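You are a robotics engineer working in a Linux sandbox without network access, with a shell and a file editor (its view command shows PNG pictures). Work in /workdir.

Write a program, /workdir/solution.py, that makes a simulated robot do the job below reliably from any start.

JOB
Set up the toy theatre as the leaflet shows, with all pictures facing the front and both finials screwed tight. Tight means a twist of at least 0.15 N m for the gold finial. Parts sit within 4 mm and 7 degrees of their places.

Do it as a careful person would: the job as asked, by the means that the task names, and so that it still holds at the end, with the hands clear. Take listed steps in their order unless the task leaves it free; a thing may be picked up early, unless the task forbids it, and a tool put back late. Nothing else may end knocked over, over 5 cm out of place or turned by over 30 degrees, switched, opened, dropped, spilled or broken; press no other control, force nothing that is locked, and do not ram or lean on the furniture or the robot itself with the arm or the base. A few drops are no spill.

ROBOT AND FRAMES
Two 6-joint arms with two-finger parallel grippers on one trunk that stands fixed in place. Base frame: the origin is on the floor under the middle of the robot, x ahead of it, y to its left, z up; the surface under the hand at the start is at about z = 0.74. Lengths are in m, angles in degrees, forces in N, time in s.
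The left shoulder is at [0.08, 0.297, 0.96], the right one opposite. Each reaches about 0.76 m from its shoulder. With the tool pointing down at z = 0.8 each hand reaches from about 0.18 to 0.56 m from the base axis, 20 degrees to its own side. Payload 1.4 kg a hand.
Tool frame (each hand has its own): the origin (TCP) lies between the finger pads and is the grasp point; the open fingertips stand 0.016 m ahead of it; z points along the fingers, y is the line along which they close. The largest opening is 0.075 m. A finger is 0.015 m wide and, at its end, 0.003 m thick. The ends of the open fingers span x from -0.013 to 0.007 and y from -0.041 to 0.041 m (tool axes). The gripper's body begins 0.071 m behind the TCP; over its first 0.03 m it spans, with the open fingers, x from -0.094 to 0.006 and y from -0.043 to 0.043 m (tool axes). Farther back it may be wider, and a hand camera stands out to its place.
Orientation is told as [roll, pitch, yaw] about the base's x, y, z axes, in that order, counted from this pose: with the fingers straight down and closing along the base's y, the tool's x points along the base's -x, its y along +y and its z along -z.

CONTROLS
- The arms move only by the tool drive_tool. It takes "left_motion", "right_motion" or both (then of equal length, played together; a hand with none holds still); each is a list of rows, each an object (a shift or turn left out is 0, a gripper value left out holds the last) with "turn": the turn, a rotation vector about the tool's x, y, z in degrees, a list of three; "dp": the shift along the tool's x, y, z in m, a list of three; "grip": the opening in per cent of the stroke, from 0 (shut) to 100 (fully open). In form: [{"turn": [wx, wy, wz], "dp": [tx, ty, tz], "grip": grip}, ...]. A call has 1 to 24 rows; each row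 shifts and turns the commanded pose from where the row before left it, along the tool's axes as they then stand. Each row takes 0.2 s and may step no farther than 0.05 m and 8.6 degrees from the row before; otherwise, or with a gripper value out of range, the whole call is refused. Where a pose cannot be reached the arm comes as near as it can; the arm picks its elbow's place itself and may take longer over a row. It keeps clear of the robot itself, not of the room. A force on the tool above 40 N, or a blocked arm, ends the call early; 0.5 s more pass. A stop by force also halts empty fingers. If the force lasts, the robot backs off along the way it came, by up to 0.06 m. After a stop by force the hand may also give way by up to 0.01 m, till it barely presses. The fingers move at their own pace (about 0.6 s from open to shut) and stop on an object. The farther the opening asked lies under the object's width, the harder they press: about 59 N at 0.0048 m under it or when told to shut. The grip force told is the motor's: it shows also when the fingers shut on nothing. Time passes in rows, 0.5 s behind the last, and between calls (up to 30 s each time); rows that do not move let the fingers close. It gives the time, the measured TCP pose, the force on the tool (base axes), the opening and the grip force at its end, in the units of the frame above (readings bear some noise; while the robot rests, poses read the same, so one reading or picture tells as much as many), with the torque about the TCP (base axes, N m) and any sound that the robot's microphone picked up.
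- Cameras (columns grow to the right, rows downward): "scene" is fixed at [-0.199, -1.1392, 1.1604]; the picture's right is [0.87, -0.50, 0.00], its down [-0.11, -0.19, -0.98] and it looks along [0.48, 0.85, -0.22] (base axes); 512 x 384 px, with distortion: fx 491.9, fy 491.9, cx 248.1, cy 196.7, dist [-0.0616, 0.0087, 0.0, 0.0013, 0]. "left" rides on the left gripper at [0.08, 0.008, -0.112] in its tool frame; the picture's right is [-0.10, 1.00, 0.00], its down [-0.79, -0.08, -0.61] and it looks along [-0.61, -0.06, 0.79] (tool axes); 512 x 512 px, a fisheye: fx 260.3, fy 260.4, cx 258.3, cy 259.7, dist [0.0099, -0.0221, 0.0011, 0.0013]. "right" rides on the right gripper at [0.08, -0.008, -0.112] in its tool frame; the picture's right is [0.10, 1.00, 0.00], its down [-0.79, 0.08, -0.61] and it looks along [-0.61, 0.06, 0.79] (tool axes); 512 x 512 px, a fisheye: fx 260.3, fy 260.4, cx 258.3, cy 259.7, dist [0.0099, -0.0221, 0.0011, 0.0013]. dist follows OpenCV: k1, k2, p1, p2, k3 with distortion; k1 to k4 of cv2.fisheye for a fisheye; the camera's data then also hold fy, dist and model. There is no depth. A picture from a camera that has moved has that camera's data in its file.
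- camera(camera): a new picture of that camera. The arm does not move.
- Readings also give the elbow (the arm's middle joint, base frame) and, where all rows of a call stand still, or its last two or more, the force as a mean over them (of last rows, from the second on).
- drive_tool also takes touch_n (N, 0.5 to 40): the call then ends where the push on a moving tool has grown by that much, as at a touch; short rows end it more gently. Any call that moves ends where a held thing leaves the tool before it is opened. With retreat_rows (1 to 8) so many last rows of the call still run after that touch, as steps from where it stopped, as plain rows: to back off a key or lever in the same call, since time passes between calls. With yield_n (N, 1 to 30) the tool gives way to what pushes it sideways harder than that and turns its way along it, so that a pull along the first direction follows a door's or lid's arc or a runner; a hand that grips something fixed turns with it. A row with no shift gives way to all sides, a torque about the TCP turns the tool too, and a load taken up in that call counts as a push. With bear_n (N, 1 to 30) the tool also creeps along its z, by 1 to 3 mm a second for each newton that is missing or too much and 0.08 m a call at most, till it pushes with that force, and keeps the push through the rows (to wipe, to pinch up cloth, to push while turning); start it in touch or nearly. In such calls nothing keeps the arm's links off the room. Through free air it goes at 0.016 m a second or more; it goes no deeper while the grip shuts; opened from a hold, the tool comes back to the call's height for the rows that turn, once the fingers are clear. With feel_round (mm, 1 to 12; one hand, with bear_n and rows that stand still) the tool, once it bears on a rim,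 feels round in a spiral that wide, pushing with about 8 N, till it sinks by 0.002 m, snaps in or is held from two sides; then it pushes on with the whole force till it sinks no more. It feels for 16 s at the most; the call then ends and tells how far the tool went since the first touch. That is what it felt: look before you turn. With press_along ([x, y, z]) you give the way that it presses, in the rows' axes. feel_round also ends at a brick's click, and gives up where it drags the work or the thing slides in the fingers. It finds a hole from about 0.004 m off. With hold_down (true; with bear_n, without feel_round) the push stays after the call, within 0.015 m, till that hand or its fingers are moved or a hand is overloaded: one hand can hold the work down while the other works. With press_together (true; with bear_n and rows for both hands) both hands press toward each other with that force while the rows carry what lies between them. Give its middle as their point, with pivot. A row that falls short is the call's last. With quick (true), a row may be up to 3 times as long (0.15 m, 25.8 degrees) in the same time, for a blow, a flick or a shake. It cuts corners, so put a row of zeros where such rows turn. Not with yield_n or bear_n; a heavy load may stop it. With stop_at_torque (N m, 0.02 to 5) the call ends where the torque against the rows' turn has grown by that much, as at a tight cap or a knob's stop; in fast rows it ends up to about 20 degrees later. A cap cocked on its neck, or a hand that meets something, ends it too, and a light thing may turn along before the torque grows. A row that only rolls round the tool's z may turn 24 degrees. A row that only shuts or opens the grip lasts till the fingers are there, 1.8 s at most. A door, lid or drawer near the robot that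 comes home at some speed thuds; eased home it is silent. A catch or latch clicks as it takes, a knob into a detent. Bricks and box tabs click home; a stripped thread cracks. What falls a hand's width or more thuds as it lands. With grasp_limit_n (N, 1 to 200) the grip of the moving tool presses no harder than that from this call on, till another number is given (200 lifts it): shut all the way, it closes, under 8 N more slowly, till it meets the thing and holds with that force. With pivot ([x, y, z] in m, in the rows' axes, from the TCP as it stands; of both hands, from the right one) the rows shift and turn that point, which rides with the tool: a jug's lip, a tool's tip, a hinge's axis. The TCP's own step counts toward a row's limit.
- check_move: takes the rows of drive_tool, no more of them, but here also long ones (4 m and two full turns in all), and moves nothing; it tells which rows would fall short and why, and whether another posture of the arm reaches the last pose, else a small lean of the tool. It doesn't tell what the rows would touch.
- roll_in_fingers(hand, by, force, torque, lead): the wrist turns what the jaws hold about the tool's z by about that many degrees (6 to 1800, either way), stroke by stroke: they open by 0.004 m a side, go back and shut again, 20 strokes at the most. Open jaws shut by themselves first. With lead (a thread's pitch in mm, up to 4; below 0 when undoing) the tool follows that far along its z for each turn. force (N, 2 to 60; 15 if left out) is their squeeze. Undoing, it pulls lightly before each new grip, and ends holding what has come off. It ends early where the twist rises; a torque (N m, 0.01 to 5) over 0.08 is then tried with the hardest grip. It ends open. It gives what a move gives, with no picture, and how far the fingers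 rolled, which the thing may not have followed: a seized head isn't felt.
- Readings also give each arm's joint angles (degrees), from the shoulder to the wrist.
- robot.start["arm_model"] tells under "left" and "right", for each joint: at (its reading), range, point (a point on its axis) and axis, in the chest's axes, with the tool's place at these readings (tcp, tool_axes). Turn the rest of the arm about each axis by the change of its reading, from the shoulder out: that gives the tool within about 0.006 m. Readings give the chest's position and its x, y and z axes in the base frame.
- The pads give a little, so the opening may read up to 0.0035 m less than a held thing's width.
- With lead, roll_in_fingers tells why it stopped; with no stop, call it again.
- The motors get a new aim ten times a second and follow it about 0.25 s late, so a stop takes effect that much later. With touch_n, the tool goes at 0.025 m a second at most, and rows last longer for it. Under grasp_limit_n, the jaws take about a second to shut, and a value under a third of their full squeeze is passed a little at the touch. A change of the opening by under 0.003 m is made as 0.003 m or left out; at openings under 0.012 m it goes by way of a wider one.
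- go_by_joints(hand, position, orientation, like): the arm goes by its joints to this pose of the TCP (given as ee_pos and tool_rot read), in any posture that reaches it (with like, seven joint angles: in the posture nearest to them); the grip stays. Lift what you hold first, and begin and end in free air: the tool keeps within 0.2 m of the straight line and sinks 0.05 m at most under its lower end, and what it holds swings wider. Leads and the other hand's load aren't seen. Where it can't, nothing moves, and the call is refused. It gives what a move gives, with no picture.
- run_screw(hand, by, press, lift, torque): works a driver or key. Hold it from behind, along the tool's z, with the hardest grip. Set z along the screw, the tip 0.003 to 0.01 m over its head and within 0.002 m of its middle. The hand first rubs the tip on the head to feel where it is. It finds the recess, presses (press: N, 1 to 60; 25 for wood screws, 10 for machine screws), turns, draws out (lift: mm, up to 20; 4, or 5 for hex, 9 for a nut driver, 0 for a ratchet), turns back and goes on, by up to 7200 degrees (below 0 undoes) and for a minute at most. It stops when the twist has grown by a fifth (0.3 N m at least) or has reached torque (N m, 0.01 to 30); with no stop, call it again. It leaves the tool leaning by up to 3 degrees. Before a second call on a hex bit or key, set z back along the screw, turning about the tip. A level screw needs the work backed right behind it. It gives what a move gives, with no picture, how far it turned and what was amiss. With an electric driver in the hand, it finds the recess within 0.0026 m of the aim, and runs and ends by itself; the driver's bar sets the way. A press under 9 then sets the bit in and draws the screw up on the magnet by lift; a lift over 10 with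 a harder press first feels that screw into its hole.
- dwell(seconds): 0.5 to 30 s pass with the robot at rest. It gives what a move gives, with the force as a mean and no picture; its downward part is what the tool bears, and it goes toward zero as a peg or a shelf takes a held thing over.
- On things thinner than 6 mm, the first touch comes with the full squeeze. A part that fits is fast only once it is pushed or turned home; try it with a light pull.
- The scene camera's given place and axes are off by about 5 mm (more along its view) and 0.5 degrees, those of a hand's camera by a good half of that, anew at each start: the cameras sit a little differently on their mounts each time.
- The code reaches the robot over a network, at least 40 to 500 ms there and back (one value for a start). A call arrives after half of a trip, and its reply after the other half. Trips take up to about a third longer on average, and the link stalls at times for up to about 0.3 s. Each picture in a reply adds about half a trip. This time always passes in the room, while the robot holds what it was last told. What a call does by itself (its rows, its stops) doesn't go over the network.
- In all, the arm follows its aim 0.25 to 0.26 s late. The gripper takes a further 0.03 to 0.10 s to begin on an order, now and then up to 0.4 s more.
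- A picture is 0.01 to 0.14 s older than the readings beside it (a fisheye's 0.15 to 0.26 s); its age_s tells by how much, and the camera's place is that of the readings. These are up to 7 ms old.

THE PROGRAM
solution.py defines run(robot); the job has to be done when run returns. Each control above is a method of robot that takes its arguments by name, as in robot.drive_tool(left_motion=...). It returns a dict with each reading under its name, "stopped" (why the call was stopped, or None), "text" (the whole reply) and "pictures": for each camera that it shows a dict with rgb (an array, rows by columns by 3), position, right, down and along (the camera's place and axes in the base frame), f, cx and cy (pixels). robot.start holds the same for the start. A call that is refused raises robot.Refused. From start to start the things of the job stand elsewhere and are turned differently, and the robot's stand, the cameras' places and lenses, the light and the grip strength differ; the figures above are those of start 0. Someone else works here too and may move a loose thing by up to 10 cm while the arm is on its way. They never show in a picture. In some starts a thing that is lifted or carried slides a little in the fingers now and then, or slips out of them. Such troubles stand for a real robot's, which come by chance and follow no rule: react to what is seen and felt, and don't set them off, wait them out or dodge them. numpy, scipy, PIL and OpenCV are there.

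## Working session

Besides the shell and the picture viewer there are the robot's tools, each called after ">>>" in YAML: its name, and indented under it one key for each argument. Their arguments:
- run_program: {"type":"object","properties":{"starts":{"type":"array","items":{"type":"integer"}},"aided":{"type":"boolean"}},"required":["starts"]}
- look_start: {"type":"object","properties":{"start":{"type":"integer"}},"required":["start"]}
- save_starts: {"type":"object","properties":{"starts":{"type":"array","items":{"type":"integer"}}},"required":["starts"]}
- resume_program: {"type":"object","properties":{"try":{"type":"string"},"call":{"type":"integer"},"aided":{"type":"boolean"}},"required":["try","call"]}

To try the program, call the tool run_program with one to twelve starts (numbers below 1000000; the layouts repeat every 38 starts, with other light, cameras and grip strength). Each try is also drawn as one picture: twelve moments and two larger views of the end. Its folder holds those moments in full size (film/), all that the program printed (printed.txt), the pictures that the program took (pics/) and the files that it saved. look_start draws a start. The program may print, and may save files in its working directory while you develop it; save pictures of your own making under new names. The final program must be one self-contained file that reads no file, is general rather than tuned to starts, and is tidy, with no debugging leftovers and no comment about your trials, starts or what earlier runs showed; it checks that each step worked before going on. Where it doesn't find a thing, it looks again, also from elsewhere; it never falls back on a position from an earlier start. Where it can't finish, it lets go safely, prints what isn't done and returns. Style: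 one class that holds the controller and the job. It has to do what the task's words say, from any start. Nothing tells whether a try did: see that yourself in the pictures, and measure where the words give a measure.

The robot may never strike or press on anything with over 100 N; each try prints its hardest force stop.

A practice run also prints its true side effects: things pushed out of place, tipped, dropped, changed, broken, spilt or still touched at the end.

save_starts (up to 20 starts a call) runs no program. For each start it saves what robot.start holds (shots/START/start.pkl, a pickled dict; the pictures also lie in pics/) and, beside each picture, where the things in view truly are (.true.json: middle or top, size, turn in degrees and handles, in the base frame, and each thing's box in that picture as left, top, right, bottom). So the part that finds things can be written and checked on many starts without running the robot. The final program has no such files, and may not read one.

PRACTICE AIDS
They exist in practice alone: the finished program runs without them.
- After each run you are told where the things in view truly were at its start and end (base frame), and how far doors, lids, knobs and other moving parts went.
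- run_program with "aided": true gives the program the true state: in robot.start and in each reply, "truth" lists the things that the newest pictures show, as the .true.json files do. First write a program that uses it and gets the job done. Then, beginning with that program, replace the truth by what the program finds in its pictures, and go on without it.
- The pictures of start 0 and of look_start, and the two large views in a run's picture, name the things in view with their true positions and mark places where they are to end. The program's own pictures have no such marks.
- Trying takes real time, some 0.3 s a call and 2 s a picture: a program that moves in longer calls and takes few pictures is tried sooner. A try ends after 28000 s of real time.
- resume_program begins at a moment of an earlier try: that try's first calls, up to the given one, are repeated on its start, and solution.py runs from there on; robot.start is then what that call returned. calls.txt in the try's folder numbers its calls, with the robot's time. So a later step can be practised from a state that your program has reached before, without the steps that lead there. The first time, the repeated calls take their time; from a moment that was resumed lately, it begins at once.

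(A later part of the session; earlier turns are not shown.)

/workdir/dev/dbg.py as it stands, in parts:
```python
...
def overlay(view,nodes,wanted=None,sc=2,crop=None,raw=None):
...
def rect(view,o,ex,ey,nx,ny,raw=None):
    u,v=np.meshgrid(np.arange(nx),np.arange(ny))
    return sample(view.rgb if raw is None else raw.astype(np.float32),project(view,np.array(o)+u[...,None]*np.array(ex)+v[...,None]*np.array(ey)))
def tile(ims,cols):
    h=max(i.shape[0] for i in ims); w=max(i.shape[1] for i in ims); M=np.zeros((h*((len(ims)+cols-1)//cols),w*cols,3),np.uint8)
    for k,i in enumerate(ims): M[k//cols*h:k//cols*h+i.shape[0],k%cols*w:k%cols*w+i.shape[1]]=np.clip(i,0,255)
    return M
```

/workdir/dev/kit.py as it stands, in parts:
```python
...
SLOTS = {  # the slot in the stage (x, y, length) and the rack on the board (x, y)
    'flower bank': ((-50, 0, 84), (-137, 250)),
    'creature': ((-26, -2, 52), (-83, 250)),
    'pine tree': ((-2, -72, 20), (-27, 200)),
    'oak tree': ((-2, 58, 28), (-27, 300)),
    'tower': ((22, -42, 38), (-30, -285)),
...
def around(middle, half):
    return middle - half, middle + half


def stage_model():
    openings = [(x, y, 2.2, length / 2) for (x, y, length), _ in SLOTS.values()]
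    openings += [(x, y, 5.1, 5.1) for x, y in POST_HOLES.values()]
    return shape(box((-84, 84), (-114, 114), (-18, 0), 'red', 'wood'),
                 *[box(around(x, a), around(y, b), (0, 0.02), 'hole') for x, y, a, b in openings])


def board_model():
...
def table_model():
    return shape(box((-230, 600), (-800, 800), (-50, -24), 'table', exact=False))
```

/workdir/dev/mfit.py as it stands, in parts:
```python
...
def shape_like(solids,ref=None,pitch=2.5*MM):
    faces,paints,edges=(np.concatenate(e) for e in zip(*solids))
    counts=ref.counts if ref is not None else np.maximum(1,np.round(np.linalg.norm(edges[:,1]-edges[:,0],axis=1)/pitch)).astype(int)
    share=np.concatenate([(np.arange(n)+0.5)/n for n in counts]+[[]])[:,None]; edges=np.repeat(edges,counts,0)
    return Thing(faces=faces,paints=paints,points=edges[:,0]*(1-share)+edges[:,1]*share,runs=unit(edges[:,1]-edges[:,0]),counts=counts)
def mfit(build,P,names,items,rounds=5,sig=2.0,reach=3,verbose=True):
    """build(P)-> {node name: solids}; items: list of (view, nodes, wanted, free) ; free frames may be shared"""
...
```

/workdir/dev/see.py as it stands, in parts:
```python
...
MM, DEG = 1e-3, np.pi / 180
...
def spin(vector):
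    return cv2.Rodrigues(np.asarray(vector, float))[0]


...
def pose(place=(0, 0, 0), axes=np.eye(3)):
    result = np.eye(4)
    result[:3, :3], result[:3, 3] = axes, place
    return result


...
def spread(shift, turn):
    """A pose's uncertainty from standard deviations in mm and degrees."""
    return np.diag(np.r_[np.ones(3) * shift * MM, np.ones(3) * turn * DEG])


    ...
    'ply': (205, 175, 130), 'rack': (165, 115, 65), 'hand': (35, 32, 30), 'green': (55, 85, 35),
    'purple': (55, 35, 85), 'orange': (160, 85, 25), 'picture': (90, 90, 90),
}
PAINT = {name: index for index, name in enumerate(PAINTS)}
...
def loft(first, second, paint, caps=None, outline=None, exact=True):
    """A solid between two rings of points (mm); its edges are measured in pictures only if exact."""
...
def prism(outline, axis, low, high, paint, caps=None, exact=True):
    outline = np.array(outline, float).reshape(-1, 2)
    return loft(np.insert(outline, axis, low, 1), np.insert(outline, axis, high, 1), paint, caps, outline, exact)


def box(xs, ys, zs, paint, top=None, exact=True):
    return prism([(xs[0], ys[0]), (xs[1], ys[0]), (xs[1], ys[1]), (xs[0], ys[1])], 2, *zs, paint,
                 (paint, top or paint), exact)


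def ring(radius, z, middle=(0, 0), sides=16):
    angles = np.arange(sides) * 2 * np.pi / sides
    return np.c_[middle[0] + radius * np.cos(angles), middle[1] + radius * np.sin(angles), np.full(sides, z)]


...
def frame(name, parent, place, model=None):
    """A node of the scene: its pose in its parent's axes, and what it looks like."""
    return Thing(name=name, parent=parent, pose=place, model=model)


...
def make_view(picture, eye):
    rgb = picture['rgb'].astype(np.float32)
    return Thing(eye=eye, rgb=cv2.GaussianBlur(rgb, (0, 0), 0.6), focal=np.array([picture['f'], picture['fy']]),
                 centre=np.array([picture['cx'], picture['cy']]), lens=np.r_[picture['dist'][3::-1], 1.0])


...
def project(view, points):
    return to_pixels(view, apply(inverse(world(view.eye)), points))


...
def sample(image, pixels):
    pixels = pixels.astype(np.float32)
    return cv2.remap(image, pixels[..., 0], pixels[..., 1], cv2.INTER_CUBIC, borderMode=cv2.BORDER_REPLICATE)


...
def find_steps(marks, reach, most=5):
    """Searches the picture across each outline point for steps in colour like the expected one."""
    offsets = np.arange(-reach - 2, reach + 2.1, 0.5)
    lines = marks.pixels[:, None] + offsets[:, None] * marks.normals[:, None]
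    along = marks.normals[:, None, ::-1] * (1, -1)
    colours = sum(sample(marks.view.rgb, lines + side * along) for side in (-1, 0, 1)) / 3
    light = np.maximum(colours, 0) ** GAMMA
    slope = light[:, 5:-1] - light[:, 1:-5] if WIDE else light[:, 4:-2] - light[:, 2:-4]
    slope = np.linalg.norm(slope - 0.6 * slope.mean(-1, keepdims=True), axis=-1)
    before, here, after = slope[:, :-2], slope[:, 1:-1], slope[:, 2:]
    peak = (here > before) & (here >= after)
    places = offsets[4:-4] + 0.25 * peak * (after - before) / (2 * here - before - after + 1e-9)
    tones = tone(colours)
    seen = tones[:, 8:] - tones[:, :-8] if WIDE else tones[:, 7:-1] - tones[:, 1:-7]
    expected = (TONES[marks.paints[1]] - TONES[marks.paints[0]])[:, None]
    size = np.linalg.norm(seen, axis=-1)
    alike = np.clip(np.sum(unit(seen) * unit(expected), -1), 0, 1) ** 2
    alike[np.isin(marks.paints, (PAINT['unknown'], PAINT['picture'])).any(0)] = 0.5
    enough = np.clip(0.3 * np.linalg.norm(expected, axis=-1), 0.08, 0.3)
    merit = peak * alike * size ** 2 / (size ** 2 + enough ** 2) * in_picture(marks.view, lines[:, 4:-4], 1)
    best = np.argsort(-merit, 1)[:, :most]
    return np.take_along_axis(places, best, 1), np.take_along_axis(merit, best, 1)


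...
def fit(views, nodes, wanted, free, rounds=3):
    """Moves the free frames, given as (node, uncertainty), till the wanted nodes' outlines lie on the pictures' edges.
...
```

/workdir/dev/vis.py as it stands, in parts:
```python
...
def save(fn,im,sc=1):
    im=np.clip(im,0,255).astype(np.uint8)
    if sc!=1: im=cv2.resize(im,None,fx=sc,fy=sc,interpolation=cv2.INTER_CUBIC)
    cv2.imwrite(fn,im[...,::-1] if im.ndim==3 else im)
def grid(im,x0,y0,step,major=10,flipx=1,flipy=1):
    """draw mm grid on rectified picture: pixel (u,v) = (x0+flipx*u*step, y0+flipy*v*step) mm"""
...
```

View /workdir/tmp/a.png

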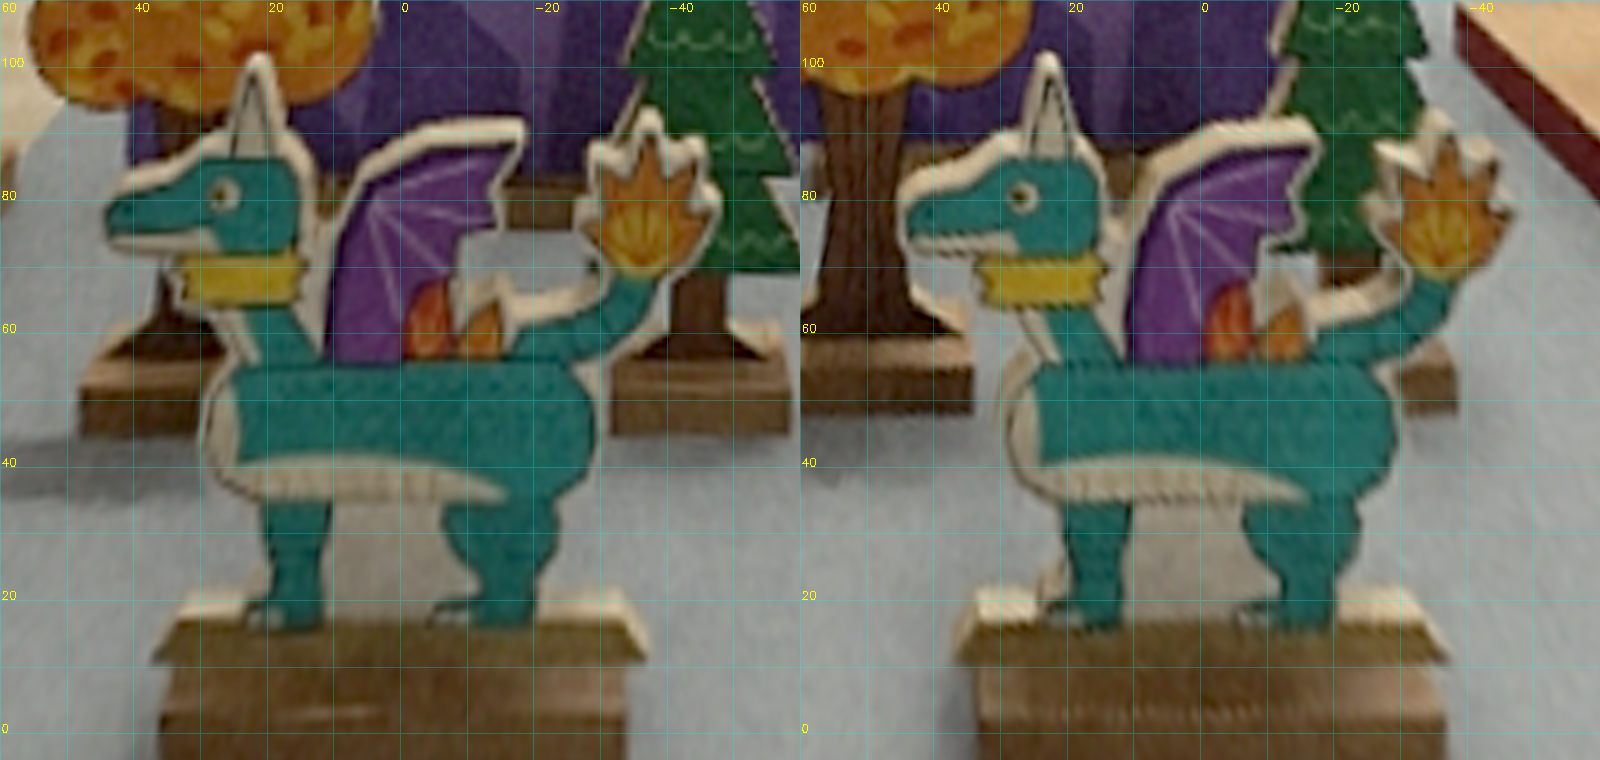

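View /workdir/tmp/b.png

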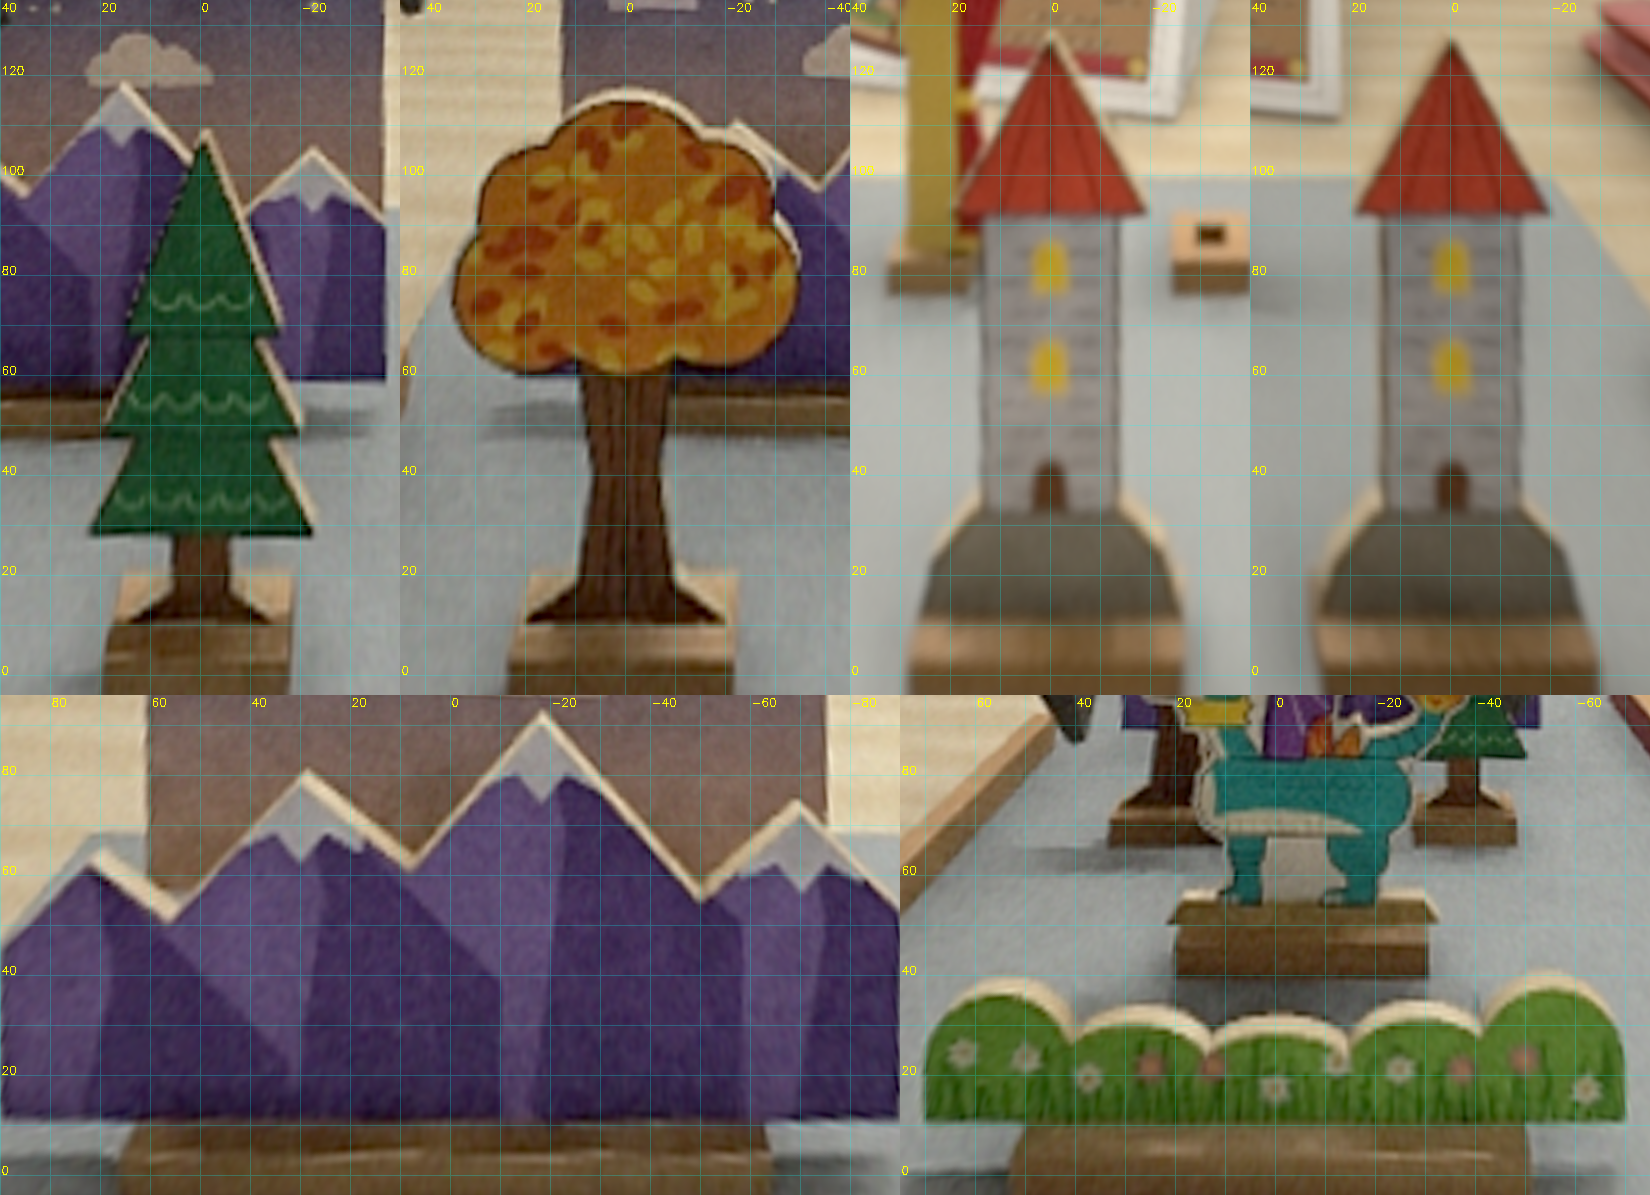

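```bash
cd /workdir; cat >> dev/kit.py <<'EOF'


def mirrored(*half):
    """A whole outline from the y, z pairs of its left half."""
    half = np.reshape(half, (-1, 2))
    return np.r_[half, (half[::-1] * (-1, 1))[half[::-1, 0] != 0]]


CUTOUTS = {  # painted patches as y, z pairs from the middle of the tab's lower edge
    'flower bank': [('green', (70, 10, 69, 22, 65, 30, 56, 35, 47, 33, 40.5, 26, 35, 29.5, 26, 31, 18, 29, 13, 24.5,
                               7, 28, 0, 29, -8, 28, -14, 24.5, -19, 30, -28, 32, -36, 30, -41, 27, -46, 34, -55, 37,
                               -64, 33, -69, 23, -70, 10))],
    'creature': [('ply', (21, 17, 21.5, 34.5, 27, 37, 30, 44, 29.5, 52, 24, 57, 28, 63, 34, 64, 34, 72, 44, 73, 45.5, 79,
                          30, 87.5, 26.5, 88, 22, 99, 18.5, 88, 15, 85, 12, 77, 6, 85, -4, 88.5, -18, 89, -14.5, 75, -9, 73.5,
                          -9, 66, -14.5, 66, -17, 62, -30.5, 66, -26.5, 77, -28.5, 86, -37.5, 90, -45, 86, -47.5, 78, -37, 60,
                          -30, 55, -29.5, 44, -24, 35, -21, 17)),
                 ('bark', mirrored(37, 10, 32, 17)),
                 ('teal', (19, 17, 21, 34.5, 10.5, 34.5, 12, 17)),
                 ('teal', (25, 41, 25, 55, -17, 56, -18, 60.5, -29, 62, -33, 68, -38.5, 68, -34, 59, -25, 55, -29, 48, -28, 41,
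                           -23, 35.5, -23.5, 29, -19.5, 17, -12, 17, -12, 23, -6.5, 31, -7, 34.5, -16, 35.5, -5, 40, 12, 42)),
                 ('purple', (11.5, 56, 10.5, 71, 5, 83, -5, 87, -17, 88, -13, 76, -8, 74, -7.5, 56))],
    'pine tree': [('pine', mirrored(22.5, 28, 13, 48.3, 19.5, 48.3, 10.5, 68, 15.5, 68, 0, 107)),
                  ('bark', mirrored(15, 10, 6, 16, 6, 28))],
    'oak tree': [('orange', mirrored(0, 60, 9, 62.5, 21, 61, 30, 65.5, 34.5, 76, 33, 84, 29.5, 89, 29, 97, 24, 103.5,
                                     15, 106.5, 9, 112.5, 0, 115)),
                 ('bark', mirrored(20, 10, 9.5, 17, 7, 40, 9, 62))],
    'tower': [('rock', mirrored(27, 10, 23, 23, 14, 33)), ('wall', mirrored(14, 33, 14, 92)),
              ('red', mirrored(19, 92, 0, 127))],
    'mountain': [('purple', (90, 10, 90, 45, 72, 62, 56, 50, 30, 78, 8, 60, -18, 90, -50, 54, -69, 72, -90, 50, -90, 10))],
    'night sky': [('dusk', mirrored(92, 10, 92, 138))],
}
EOF
cat > tmp/m6.py <<'EOF'
import sys; sys.path.insert(0,'dev')
from dbg import *
L=pickle.load(open('tmp/loc8.pkl','rb')); S=np.array([0.47,-0.08,0.764])
def V(k): return make_view(L[k][0],frame('e',None,L[k][1]))
def G(im): return 255*(np.clip(im,0,255)/255)**0.75
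def crop(k,P,r,n=400):
    v=V(k); c=project(v,np.array(P)); im=L[k][0]['rgb']; u=np.linspace(-r,r,n)
    return G(sample(im.astype(np.float32),c+np.stack(np.meshgrid(-u,-u),-1)))
ims=[crop(('007',13),[0.475,0.135,0.755],22),crop(('007',17),[0.475,0.135,0.755],22),crop(('008',43),[0.42,-0.11,0.81],35),crop(('008',28),[0.42,-0.04,0.82],25),
crop(('008',46),[0.387,-0.285,0.754],28),crop(('008',48),[0.387,-0.285,0.754],28),crop(('008',46),[0.39,-0.42,0.754],35),crop(('008',48),[0.39,-0.42,0.754],35),
crop(('008',47),[0.339,-0.41,0.759],30),crop(('008',56),[0.35,-0.315,0.759],20),crop(('008',56),[0.39,-0.35,0.755],45),crop(('008',55),[0.545,-0.32,0.89],35)]
save('tmp/a.png',tile(ims,4))
EOF
python3 tmp/m6.py
```

```text
(no output)
```

View /workdir/tmp/a.png

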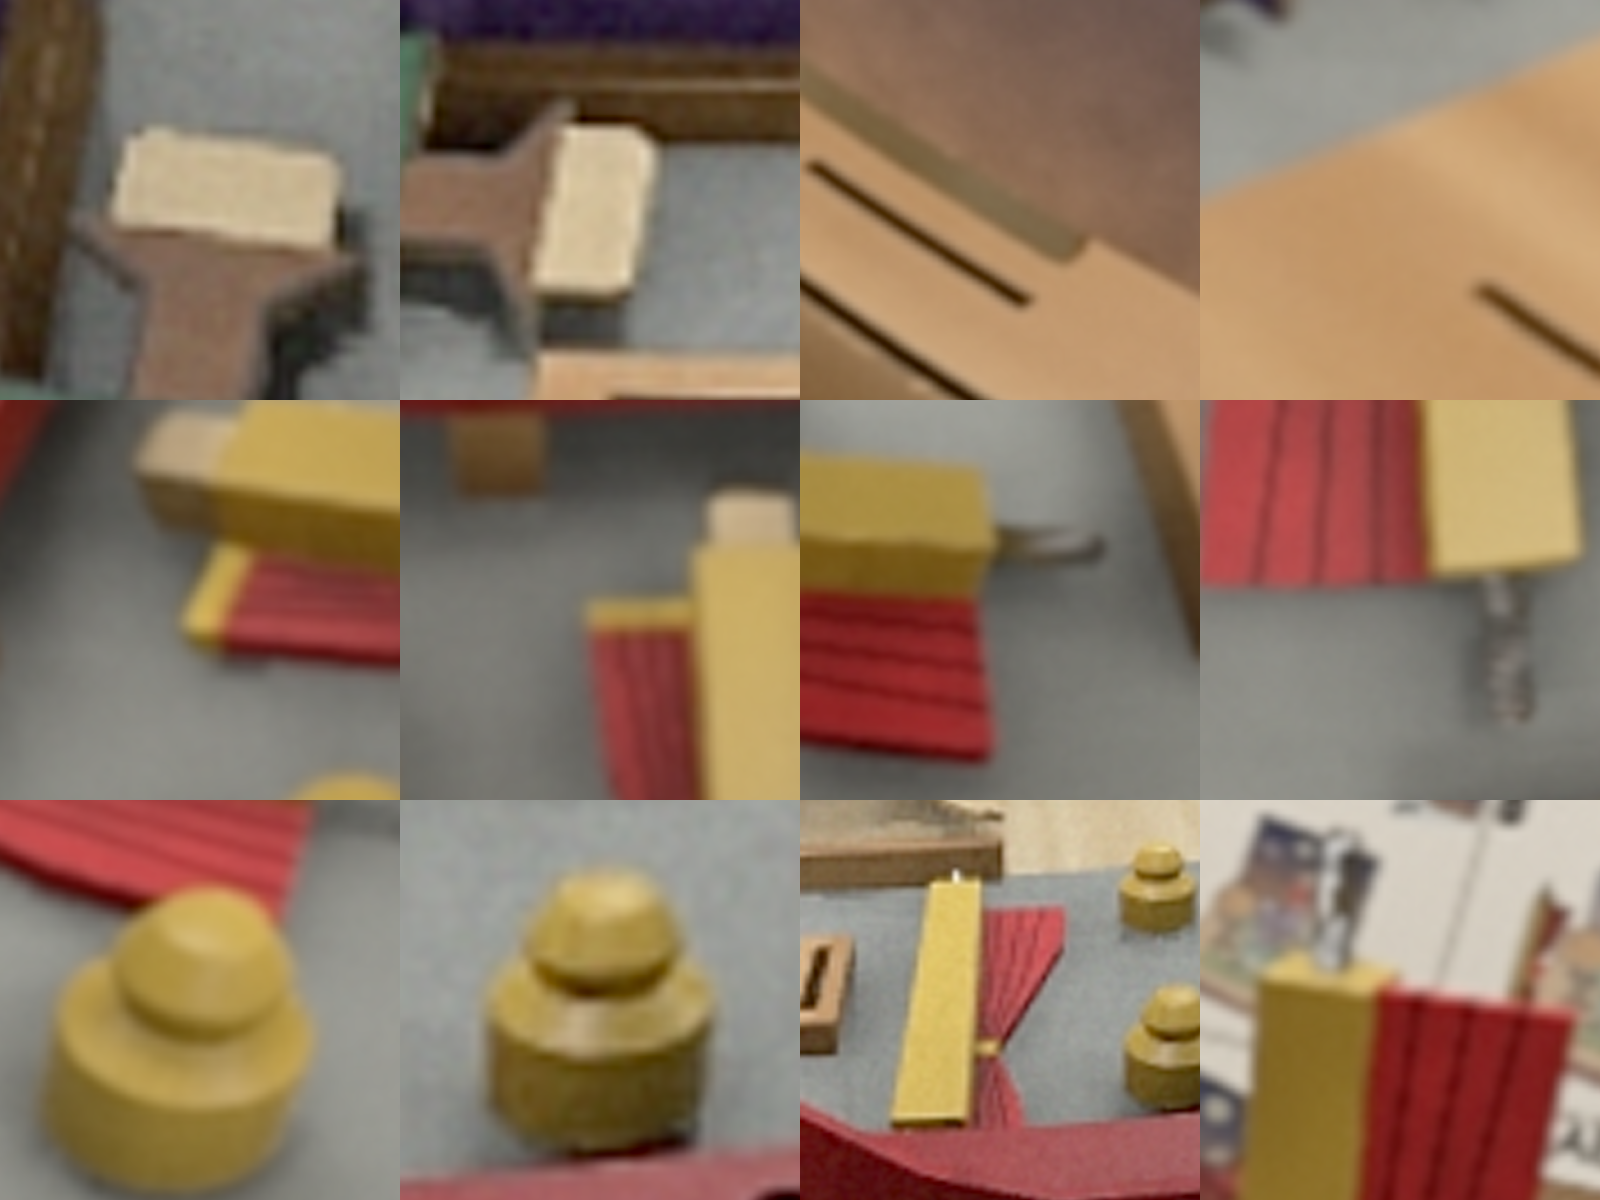

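```bash
cd /workdir
python3 - <<'EOF'
s=open('dev/see.py').read()
s=s.replace("""'purple': (55, 35, 85), 'orange': (160, 85, 25), 'picture': (90, 90, 90),""","""'purple': (55, 35, 85), 'orange': (140, 75, 20), 'pine': (25, 60, 35), 'teal': (25, 90, 85), 'bark': (65, 42, 25),
    'rock': (80, 72, 60), 'wall': (115, 108, 105), 'dusk': (70, 55, 70), 'blue': (25, 30, 95),""")
s=s.replace("alike[np.isin(marks.paints, (PAINT['unknown'], PAINT['picture'])).any(0)] = 0.5","alike[(marks.paints == PAINT['unknown']).any(0)] = 0.5")
open('dev/see.py','w').write(s)
EOF
cat > tmp/m7.py <<'EOF'
import sys; sys.path.insert(0,'dev')
from mfit import *
from kit import *
L=pickle.load(open('tmp/loc8.pkl','rb')); S=np.array([0.47,-0.08,0.764])
def V(k): return make_view(L[k][0],frame('e',None,L[k][1]))
def G(im): return 255*(np.clip(im,0,255)/255)**0.75
k=('008',56); a=grid(G(rect(V(k),S+np.array([-25+120,-158,45])*MM,[-0.2*MM,0,0],[0,0,-0.2*MM],1200,330,L[k][0]['rgb'])),120,63,0.2,10,-1,-1)
k=('008',49); b=grid(G(rect(V(k),S+np.array([-25+120,-140,10])*MM,[-0.2*MM,0,0],[0,-0.2*MM,0],1200,330,L[k][0]['rgb'])),120,-140,0.2,10,-1,-1)
k=('008',55); c=grid(G(rect(V(k),S+np.array([67,-230+20,-18-10])*MM,[0,0,0.16*MM],[0,-0.16*MM,0],1200,380,L[k][0]['rgb'])),-10,20,0.16,10,1,-1)
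save('tmp/a.png',np.vstack([a,b,c]))
EOF
python3 tmp/m7.py
```

```text
(no output)
```

View /workdir/tmp/a.png

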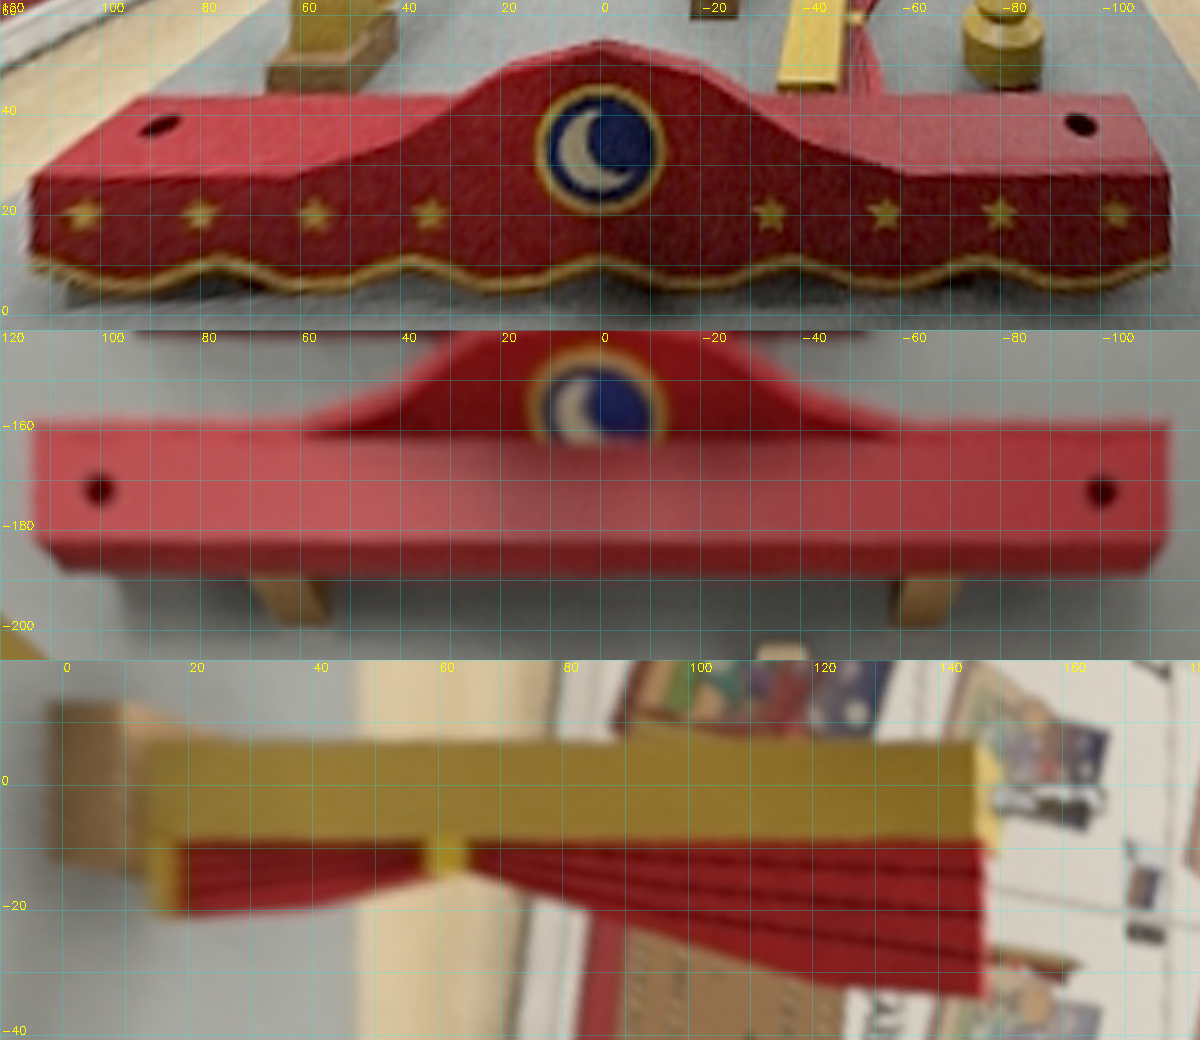

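```bash
cd /workdir; cat > tmp/m8.py <<'EOF'
import sys; sys.path.insert(0,'dev')
from mfit import *
from kit import *
L=pickle.load(open('tmp/loc8.pkl','rb')); S=np.array([0.47,-0.08,0.764])
P=dict(b=8,z0=10,z1=145,pg=4.8,sr=2.8,ct=3,c0=12,cw0=20,cz1=40,cw1=19,cz2=61,cw2=13.5,cz3=120,cw3=31,cw4=34,
 af=-14,at=4,ab=10,ah=8,ar=3.3,ay=100,fr=12,fh=11,fn=5,fnz=16,fb=7.5,fbz=19.5,ft=4,hw=13,hh=12,hh2=12,sw=5,sy0=-184,sy1=-163,sx=70)
def post(p,s):
    return [box(around(0,p.b),around(0,p.b),(p.z0,p.z1),'gold'),box(around(0,p.pg),around(0,p.pg),(0,p.z0),'ply'),loft(ring(p.sr,p.z1,sides=8),ring(p.sr,165,sides=8),'steel'),
     prism(np.array([(p.b,p.c0),(p.cw0,p.c0),(p.cw1,p.cz1),(p.cw2,p.cz2),(p.cw3,p.cz3),(p.cw4,p.z1),(p.b,p.z1)])*(s,1),0,-p.b,-p.b+p.ct,'red')]
def build(P):
    p=Thing(**P)
    ys=np.linspace(114,0,13); sc=np.c_[ys,-11-5*np.abs(np.sin(ys*np.pi/38))]
    arch=[box((p.af+p.at,p.ab),(-114,114),(0,p.ah),'red'),prism(mirrored(*sc[::-1].ravel(),114,p.ah,62,p.ah,40,15,20,28,0,33),0,p.af,p.af+p.at,'red')]
    arch+=[loft(ring(p.ar,-.02,(0,y),8),ring(p.ar,p.ah+.02,(0,y),8),'hole') for y in(p.ay,-p.ay)]
    prof=[(p.fr,0),(p.fr,p.fh),(p.fn,p.fnz),(p.fb,p.fbz),(p.ft,26)]
    fin=[loft(ring(*a),ring(*b),'gold') for a,b in zip(prof,prof[1:])]
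    ex=[box(around(75,p.hh),around(y,p.hw),(-18,-18+p.hh2),'rack','wood') for y in(-230,-310)]+[box(around(75,5.1),around(-310,5.1),(-18+p.hh2,-17.98+p.hh2),'hole')]+[box(around(-25+s*p.sx,p.sw),(p.sy0,p.sy1),(-18,2),'rack','wood') for s in(1,-1)]
    return dict(lp=post(p,-1),rp=post(p,1),arch=arch,f1=fin,f2=fin,ex=ex)
M={k:shape_like(v) for k,v in build(P).items()}
Rl=np.array([[0,0,1],[-1,0,0],[0,-1,0.]]).T  # x(back) up, y -> -x, z -> -y
N=[frame('stage',None,pose(S),stage_model()),frame('board',None,pose(S),board_model()),frame('table',None,pose(S),table_model()),
 frame('lp',None,pose(S+np.array([75,-230,-18])*MM),M['lp']),frame('rp',None,pose([0.404,-0.272,0.754],spin(-2*DEG*Z)@Rl),M['rp']),
 frame('arch',None,pose(S+np.array([-25,-172,2])*MM,spin(-90*DEG*Z)),M['arch']),frame('f1',None,pose([0.35,-0.315,0.746]),M['f1']),frame('f2',None,pose([0.339,-0.41,0.746]),M['f2']),frame('ex',None,pose(S),M['ex'])]
print(np.linalg.det(Rl))
items=[]
for i in (44,45,46,47,48,49,50,53,54,55,56):
    p,T=L['008',i][:2]; eye=frame('e',None,T); v=make_view(p,eye)
    fit([v],N,N[:2]+N[3:4]+N[5:],[(eye,spread(4,2))]); items.append((v,N,N[:2]+N[3:],[(eye,spread(2,1)),(N[4],spread([0.1,1,1],[1,0.1,0.1]))]))
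fit([i[0] for i in items],N,[N[4]],[(N[4],spread([0.1,3,3],[2,0.1,0.1]))]); print(N[4].pose)
P=mfit(build,P,list(P),items,6)
save('tmp/a.png',tile([overlay(items[k][0],N,sc=2.2,crop=(120,10,420,270),raw=255*(items[k][0].rgb.clip(0)/255)**0.8) for k in(2,4,5,9,10,3)],3))
EOF
python3 tmp/m8.py
```

```text
1.0
[[ 0.   -1.   -0.04  0.41]
 [ 0.    0.04 -1.   -0.27]
 [ 1.    0.    0.    0.75]
 [ 0.    0.    0.    1.  ]]
rms 0.366 b=7.83 z0=13.29 z1=146.69 pg=4.72 sr=2.94 ct=4.61 c0=17.11 cw0=20.78 cz1=39.39(±1.0) cw1=18.21 cz2=60.85(±0.4) cw2=12.69 cz3=120.73(±0.5) cw3=31.69 cw4=33.60 af=-14.47 at=4.51 ab=10.83 ah=7.91 ar=3.76(±1.1) ay=100.33(±1.2) fr=11.69 fh=13.70 fn=6.09(±1.6) fnz=15.26(±1.6) fb=8.11 fbz=20.76(±0.3) ft=4.40 hw=12.78 hh=10.92 hh2=12.29 sw=5.89 sy0=-180.53 sy1=-162.48(±0.6) sx=70.14
```

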